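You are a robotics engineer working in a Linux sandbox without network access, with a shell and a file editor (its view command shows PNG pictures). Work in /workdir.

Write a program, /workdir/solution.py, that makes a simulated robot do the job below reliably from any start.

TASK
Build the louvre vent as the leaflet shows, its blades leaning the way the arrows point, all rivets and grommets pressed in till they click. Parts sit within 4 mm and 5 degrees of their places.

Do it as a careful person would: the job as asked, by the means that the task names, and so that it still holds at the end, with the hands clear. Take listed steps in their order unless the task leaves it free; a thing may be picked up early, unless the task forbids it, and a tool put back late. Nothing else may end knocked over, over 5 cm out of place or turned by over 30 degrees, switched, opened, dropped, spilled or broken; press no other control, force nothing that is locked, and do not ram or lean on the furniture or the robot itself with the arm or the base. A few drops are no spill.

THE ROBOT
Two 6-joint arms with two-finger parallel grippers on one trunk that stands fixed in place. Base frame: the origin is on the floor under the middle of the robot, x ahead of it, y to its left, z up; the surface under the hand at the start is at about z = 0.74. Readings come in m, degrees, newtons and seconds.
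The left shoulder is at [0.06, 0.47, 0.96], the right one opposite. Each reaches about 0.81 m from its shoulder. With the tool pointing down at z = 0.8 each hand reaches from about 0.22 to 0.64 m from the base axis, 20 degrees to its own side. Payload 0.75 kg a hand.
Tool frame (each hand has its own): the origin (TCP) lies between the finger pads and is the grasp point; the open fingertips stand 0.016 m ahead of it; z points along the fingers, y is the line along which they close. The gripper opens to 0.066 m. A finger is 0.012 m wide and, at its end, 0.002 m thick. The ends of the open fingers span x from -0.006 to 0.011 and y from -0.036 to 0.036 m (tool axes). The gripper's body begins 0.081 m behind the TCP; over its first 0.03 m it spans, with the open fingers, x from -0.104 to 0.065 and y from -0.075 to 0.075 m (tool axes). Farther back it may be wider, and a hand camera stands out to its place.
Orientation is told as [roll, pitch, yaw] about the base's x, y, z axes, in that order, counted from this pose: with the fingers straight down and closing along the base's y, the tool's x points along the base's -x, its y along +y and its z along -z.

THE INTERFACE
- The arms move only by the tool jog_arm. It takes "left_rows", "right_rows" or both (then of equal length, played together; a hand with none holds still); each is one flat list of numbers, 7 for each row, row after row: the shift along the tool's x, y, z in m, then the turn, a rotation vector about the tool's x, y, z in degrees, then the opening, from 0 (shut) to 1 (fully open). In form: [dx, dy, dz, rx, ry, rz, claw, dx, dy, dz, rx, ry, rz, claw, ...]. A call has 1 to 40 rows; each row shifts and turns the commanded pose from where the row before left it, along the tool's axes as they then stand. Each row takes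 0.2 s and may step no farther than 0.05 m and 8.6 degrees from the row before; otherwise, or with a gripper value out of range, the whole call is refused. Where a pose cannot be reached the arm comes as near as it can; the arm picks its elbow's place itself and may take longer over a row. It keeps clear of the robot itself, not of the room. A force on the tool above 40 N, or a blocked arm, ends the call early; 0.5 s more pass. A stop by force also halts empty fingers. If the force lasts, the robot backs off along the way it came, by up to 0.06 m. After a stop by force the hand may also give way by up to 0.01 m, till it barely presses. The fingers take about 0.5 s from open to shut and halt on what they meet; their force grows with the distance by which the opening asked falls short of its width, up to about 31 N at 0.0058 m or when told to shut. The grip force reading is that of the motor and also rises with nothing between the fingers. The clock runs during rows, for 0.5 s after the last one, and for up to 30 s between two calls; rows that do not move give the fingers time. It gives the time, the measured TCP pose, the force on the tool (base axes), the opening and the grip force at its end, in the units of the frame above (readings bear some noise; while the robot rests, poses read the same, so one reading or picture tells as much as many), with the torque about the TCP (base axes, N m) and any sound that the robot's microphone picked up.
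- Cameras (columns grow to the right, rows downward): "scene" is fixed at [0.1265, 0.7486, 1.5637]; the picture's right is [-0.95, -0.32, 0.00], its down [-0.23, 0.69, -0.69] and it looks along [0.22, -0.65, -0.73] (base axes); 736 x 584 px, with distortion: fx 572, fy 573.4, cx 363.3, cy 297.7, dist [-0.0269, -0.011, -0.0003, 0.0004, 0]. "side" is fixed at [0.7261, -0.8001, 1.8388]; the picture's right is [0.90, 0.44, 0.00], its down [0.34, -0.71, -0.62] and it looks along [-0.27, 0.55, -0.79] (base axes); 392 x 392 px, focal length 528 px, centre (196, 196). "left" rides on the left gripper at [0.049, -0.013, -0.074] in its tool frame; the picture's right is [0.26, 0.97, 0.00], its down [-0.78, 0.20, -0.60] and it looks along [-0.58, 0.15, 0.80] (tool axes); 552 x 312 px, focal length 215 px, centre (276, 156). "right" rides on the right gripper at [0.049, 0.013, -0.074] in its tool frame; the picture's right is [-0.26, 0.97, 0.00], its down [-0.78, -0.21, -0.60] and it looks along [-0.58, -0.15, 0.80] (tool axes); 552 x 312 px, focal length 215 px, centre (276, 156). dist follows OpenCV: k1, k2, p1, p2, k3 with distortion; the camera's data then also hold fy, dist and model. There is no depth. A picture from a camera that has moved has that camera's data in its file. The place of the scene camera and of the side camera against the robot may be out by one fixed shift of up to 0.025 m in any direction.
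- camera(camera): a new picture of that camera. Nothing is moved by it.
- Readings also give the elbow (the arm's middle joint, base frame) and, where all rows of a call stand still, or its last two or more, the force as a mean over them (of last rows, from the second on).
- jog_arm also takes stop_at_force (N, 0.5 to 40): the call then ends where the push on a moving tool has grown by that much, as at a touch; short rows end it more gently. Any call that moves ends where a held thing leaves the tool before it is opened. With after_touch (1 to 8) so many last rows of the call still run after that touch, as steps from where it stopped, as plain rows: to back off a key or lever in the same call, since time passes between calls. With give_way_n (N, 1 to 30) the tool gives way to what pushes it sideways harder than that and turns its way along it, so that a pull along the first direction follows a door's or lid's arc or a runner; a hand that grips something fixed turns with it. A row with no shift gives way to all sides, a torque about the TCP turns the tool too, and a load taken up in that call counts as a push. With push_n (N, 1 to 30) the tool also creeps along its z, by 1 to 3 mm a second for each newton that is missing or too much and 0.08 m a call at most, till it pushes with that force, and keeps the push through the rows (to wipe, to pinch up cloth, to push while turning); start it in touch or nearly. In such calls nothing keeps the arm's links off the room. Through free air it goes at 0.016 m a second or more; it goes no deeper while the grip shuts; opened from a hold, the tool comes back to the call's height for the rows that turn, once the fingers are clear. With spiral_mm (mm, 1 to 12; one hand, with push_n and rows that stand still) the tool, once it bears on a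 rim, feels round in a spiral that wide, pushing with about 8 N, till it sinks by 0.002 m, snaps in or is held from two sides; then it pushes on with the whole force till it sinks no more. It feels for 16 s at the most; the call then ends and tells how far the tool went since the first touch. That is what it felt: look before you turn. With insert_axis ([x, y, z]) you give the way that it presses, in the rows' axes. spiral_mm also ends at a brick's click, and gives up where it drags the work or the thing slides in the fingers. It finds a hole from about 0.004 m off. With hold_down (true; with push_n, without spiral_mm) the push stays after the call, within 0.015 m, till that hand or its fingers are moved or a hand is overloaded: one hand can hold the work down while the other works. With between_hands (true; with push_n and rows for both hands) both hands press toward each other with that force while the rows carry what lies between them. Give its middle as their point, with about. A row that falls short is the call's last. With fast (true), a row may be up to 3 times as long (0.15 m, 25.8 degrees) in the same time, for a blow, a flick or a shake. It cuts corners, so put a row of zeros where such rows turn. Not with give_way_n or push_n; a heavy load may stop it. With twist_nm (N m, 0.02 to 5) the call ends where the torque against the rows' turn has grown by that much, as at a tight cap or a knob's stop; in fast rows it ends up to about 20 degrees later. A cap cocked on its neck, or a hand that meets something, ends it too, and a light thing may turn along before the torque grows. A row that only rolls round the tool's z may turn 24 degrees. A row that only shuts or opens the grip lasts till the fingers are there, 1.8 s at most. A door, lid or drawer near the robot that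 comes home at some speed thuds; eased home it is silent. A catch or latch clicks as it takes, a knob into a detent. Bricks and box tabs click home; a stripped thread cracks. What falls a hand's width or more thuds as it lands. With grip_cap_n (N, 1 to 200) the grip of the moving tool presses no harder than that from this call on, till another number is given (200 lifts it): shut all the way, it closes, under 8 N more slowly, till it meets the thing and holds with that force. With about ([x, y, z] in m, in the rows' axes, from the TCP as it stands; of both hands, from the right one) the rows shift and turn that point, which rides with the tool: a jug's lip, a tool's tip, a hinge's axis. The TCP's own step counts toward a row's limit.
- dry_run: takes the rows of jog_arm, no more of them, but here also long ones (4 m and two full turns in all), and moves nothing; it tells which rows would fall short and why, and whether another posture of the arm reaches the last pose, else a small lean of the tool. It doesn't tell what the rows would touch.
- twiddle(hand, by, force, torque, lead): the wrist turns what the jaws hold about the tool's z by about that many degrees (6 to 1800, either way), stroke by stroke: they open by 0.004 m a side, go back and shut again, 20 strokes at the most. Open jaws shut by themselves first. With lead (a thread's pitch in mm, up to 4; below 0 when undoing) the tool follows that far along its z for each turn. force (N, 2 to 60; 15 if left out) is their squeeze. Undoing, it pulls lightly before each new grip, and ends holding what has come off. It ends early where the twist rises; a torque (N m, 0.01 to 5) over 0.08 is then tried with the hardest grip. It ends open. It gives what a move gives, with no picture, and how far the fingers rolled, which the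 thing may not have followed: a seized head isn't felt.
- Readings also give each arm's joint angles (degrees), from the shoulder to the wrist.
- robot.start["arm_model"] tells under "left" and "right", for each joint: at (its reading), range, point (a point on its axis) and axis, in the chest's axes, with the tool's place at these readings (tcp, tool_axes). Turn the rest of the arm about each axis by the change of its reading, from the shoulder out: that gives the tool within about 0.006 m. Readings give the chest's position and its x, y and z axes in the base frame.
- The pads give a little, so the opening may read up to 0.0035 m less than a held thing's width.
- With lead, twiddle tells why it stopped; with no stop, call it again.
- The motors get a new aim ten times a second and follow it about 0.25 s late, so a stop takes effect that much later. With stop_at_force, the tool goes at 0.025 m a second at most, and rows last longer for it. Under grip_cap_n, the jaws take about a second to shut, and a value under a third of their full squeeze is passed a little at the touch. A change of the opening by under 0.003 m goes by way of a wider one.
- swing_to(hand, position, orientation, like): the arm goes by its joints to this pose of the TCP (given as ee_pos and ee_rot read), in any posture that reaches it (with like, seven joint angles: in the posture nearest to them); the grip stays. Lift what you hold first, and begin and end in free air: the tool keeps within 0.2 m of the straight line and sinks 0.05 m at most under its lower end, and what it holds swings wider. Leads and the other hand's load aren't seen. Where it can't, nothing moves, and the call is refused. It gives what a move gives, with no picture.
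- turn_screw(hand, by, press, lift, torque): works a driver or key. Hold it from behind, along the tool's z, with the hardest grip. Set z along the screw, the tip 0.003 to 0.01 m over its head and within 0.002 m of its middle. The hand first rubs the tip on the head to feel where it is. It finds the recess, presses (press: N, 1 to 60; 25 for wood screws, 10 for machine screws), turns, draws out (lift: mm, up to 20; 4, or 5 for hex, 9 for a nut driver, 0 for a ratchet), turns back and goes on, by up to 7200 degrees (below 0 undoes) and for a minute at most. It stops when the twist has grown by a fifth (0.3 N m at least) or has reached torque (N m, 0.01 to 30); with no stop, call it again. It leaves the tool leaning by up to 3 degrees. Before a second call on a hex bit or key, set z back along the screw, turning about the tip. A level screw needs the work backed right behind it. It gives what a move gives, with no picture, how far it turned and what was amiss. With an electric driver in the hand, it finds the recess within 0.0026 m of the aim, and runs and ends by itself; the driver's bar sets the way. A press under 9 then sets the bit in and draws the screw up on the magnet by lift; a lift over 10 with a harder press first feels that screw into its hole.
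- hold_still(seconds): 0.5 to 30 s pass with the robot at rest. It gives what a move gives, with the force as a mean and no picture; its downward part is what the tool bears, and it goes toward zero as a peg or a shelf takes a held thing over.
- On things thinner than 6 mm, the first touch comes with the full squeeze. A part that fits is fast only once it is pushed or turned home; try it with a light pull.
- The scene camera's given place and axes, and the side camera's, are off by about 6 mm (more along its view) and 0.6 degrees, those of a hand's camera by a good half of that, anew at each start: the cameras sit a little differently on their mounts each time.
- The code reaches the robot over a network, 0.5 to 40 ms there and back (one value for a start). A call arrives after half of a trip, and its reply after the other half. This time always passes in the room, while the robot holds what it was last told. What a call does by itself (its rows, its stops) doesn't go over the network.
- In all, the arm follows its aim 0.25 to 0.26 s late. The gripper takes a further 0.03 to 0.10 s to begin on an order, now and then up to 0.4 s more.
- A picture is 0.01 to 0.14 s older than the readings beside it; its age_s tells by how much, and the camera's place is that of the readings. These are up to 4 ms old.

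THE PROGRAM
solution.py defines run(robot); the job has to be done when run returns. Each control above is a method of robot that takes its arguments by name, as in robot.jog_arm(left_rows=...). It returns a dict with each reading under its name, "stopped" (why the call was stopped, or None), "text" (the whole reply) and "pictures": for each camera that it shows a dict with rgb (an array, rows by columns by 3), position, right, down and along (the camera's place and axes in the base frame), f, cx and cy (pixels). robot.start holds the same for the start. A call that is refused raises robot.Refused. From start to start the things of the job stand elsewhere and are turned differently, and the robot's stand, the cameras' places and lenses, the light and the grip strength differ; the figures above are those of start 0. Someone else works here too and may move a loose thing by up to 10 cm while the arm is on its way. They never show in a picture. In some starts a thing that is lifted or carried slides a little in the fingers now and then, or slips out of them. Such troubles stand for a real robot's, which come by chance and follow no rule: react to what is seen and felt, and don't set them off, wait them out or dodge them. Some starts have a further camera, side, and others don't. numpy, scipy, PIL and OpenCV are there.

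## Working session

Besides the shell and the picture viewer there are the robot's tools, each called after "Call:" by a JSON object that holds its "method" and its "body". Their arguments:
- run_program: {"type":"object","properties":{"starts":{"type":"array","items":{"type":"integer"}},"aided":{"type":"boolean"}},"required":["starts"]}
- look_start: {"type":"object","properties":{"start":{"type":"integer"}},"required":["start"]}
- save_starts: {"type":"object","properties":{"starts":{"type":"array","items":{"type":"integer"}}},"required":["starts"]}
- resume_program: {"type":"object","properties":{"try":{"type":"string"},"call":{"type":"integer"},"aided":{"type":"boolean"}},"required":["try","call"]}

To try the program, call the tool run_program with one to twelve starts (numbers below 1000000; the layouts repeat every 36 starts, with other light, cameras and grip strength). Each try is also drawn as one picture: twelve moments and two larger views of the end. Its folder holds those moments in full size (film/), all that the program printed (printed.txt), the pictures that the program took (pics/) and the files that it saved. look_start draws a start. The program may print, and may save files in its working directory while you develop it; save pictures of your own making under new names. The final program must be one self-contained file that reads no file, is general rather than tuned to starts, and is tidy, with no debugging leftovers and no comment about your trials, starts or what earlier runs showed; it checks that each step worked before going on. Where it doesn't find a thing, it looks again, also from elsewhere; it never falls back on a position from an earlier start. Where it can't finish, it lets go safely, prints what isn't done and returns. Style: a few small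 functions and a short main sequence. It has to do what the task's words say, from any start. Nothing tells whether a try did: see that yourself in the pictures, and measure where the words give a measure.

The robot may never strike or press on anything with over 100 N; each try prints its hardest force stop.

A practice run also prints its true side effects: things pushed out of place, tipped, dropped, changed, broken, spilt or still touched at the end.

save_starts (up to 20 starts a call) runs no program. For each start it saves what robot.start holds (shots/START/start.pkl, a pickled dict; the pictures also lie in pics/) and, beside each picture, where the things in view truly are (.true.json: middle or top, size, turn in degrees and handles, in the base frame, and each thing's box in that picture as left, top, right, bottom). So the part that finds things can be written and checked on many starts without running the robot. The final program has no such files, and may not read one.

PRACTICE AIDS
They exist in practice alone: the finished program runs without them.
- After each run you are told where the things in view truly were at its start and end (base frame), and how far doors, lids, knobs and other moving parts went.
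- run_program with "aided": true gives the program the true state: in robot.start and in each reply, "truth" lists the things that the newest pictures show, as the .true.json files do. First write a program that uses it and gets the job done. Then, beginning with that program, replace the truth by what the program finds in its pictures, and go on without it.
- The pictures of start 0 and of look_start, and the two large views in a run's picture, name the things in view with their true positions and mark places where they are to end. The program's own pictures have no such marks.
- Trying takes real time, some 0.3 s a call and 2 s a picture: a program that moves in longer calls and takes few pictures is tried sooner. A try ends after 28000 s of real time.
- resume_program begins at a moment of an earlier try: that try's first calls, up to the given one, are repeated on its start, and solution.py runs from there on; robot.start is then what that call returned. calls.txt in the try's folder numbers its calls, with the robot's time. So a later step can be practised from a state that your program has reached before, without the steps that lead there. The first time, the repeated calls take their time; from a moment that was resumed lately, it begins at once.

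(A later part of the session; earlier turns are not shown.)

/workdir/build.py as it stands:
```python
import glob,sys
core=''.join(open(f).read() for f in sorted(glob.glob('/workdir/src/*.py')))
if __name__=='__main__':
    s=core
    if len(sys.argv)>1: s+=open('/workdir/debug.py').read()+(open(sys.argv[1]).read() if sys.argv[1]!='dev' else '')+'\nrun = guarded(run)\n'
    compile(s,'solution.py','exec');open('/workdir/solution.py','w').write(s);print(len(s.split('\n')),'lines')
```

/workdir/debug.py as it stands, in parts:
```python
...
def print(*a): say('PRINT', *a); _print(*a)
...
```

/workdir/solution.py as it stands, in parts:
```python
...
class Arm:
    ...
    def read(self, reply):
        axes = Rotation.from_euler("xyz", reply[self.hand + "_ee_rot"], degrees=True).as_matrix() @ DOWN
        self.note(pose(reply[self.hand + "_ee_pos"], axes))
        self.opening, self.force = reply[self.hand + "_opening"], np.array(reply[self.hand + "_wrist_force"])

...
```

View /workdir/tmp/b.png

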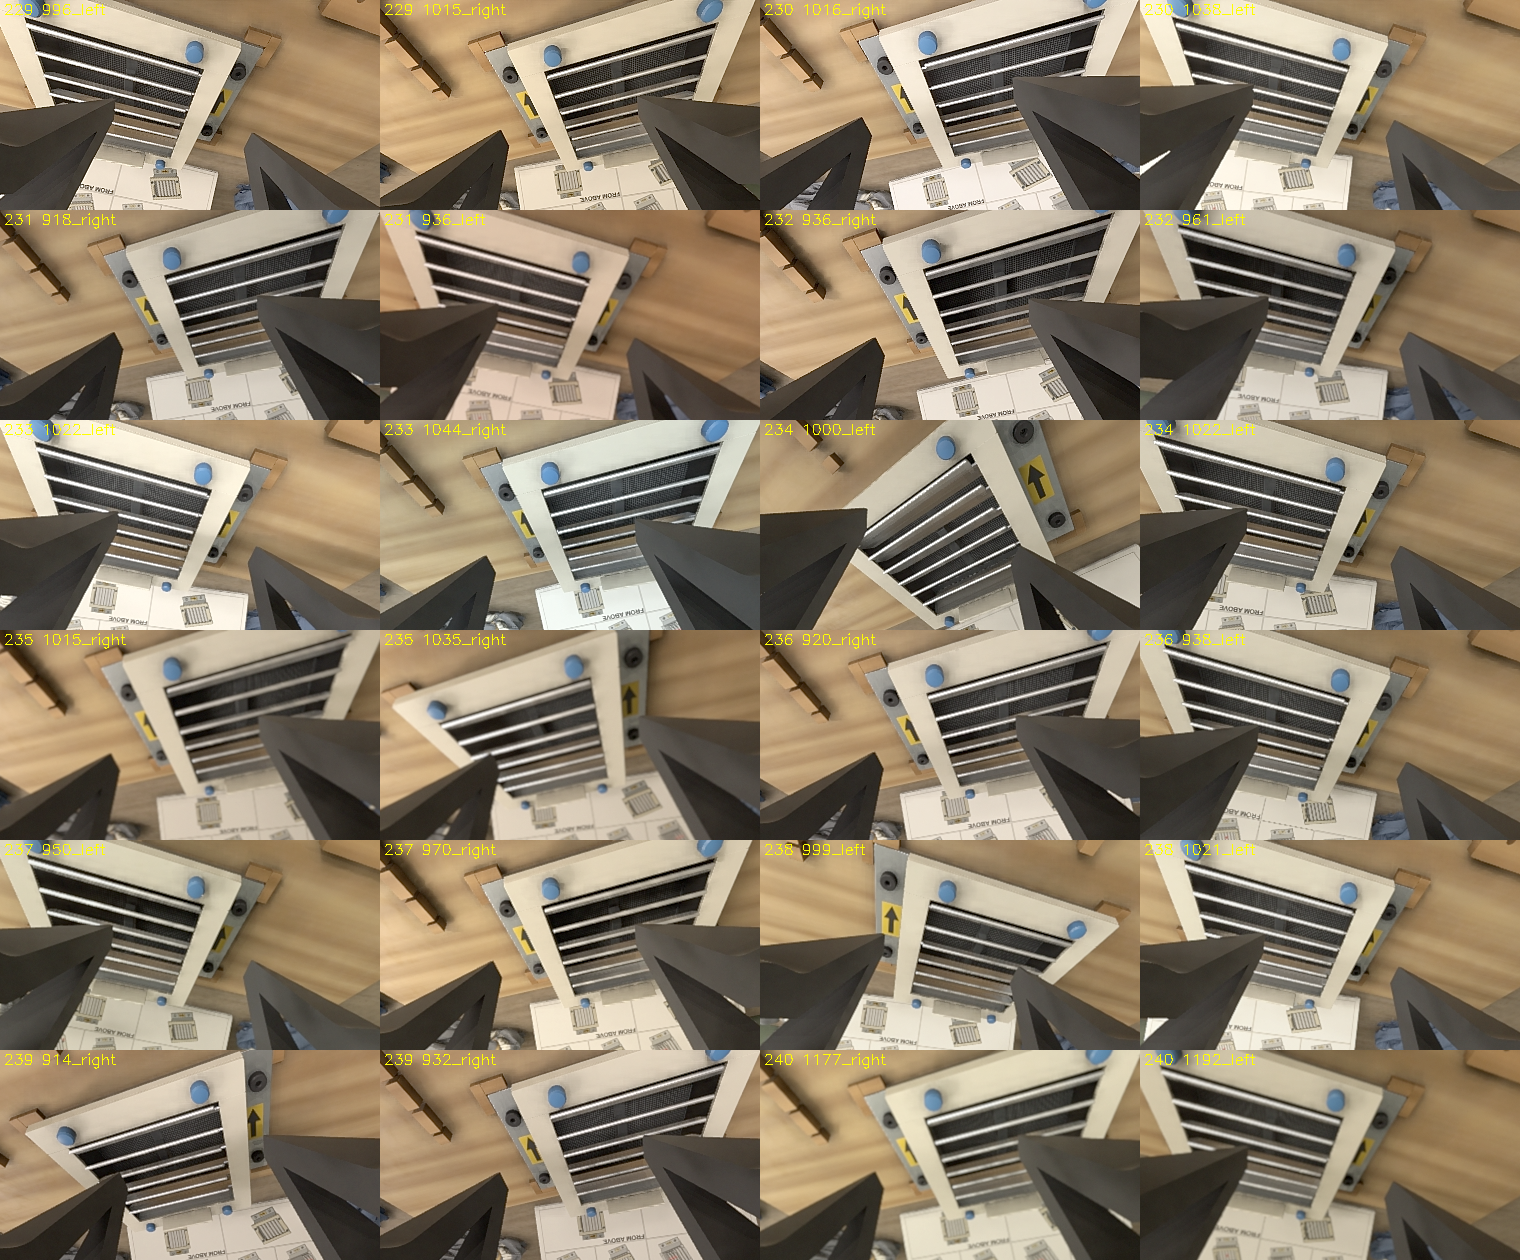

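```bash
cd /workdir && export OMP_NUM_THREADS=1 && python3 - <<'E'
import cv2,glob,numpy as np
ims=[]
for s,ns in((234,(975,1003)),(237,(775,795)),(238,(349,369))):
    P={int(f.split('/')[-1].split('_')[0]):f for f in glob.glob(f'runs/025_start{s}/pics/*.png')};L=[n for n in sorted(P) if ns[0]<=n<=ns[1]][:4];row=[]
    for n in L:
        im=cv2.resize(cv2.imread(P[n]),None,fx=.7,fy=.7,interpolation=cv2.INTER_AREA);im=(255*(im/255)**.7).astype(np.uint8);cv2.putText(im,f"{s} {P[n].split('/')[-1][:-4]}",(3,14),0,.5,(0,255,255));row.append(im)
    while len(row)<4: row.append(0*row[0])
    ims.append(np.hstack(row))
cv2.imwrite('tmp/b.png',np.vstack(ims))
E
python3 build.py && md5sum solution.py runs/025_start229/solution.py
```

```text
1633 lines
64a1fe9c21382e63d5dc81d4060d9628  solution.py
64a1fe9c21382e63d5dc81d4060d9628  runs/025_start229/solution.py
```

View /workdir/tmp/b.png

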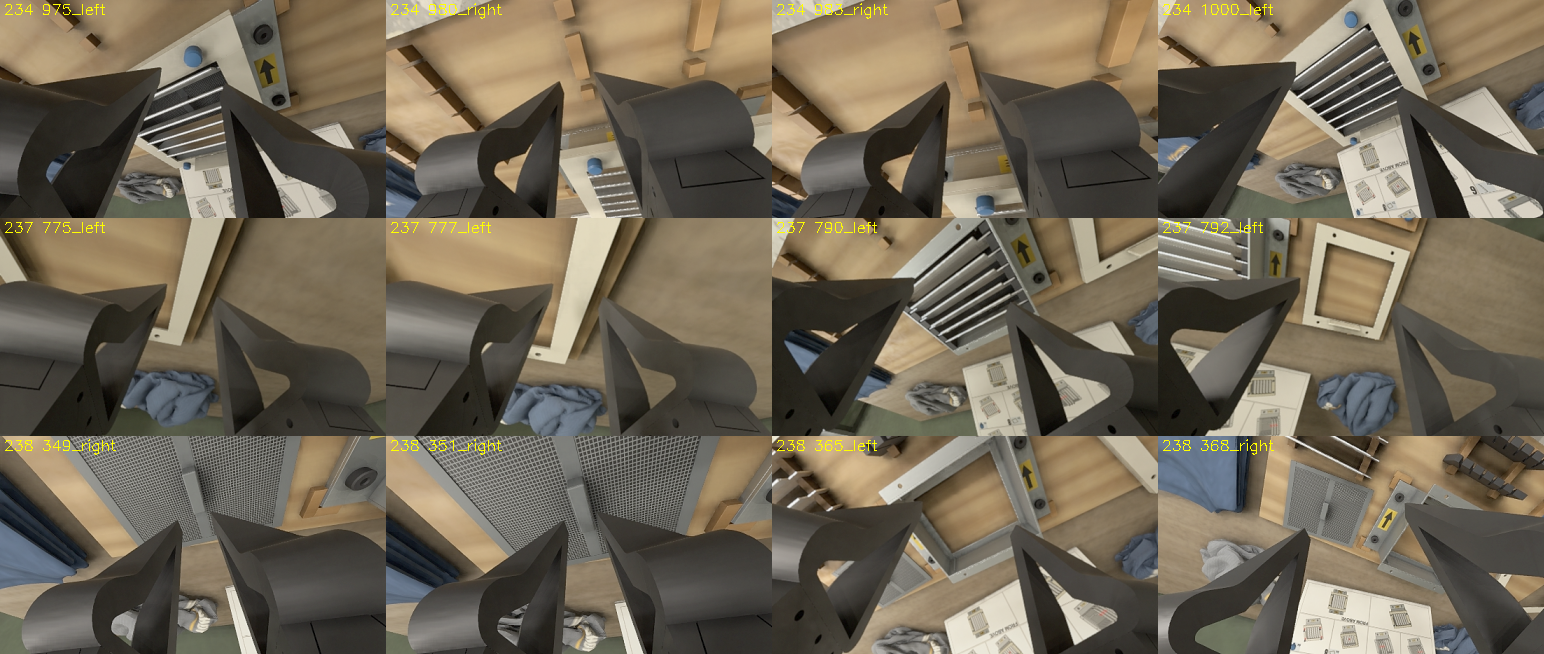

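```bash
cd /workdir && md5sum solution.py && wc -l solution.py && python3 -c "import ast;ast.parse(open('solution.py').read());print('parses')" && grep -nE "open\(|truth|pickle|imread|imwrite|np\.load|np\.save" solution.py | head
```

```text
64a1fe9c21382e63d5dc81d4060d9628  solution.py
1632 solution.py
parses
```

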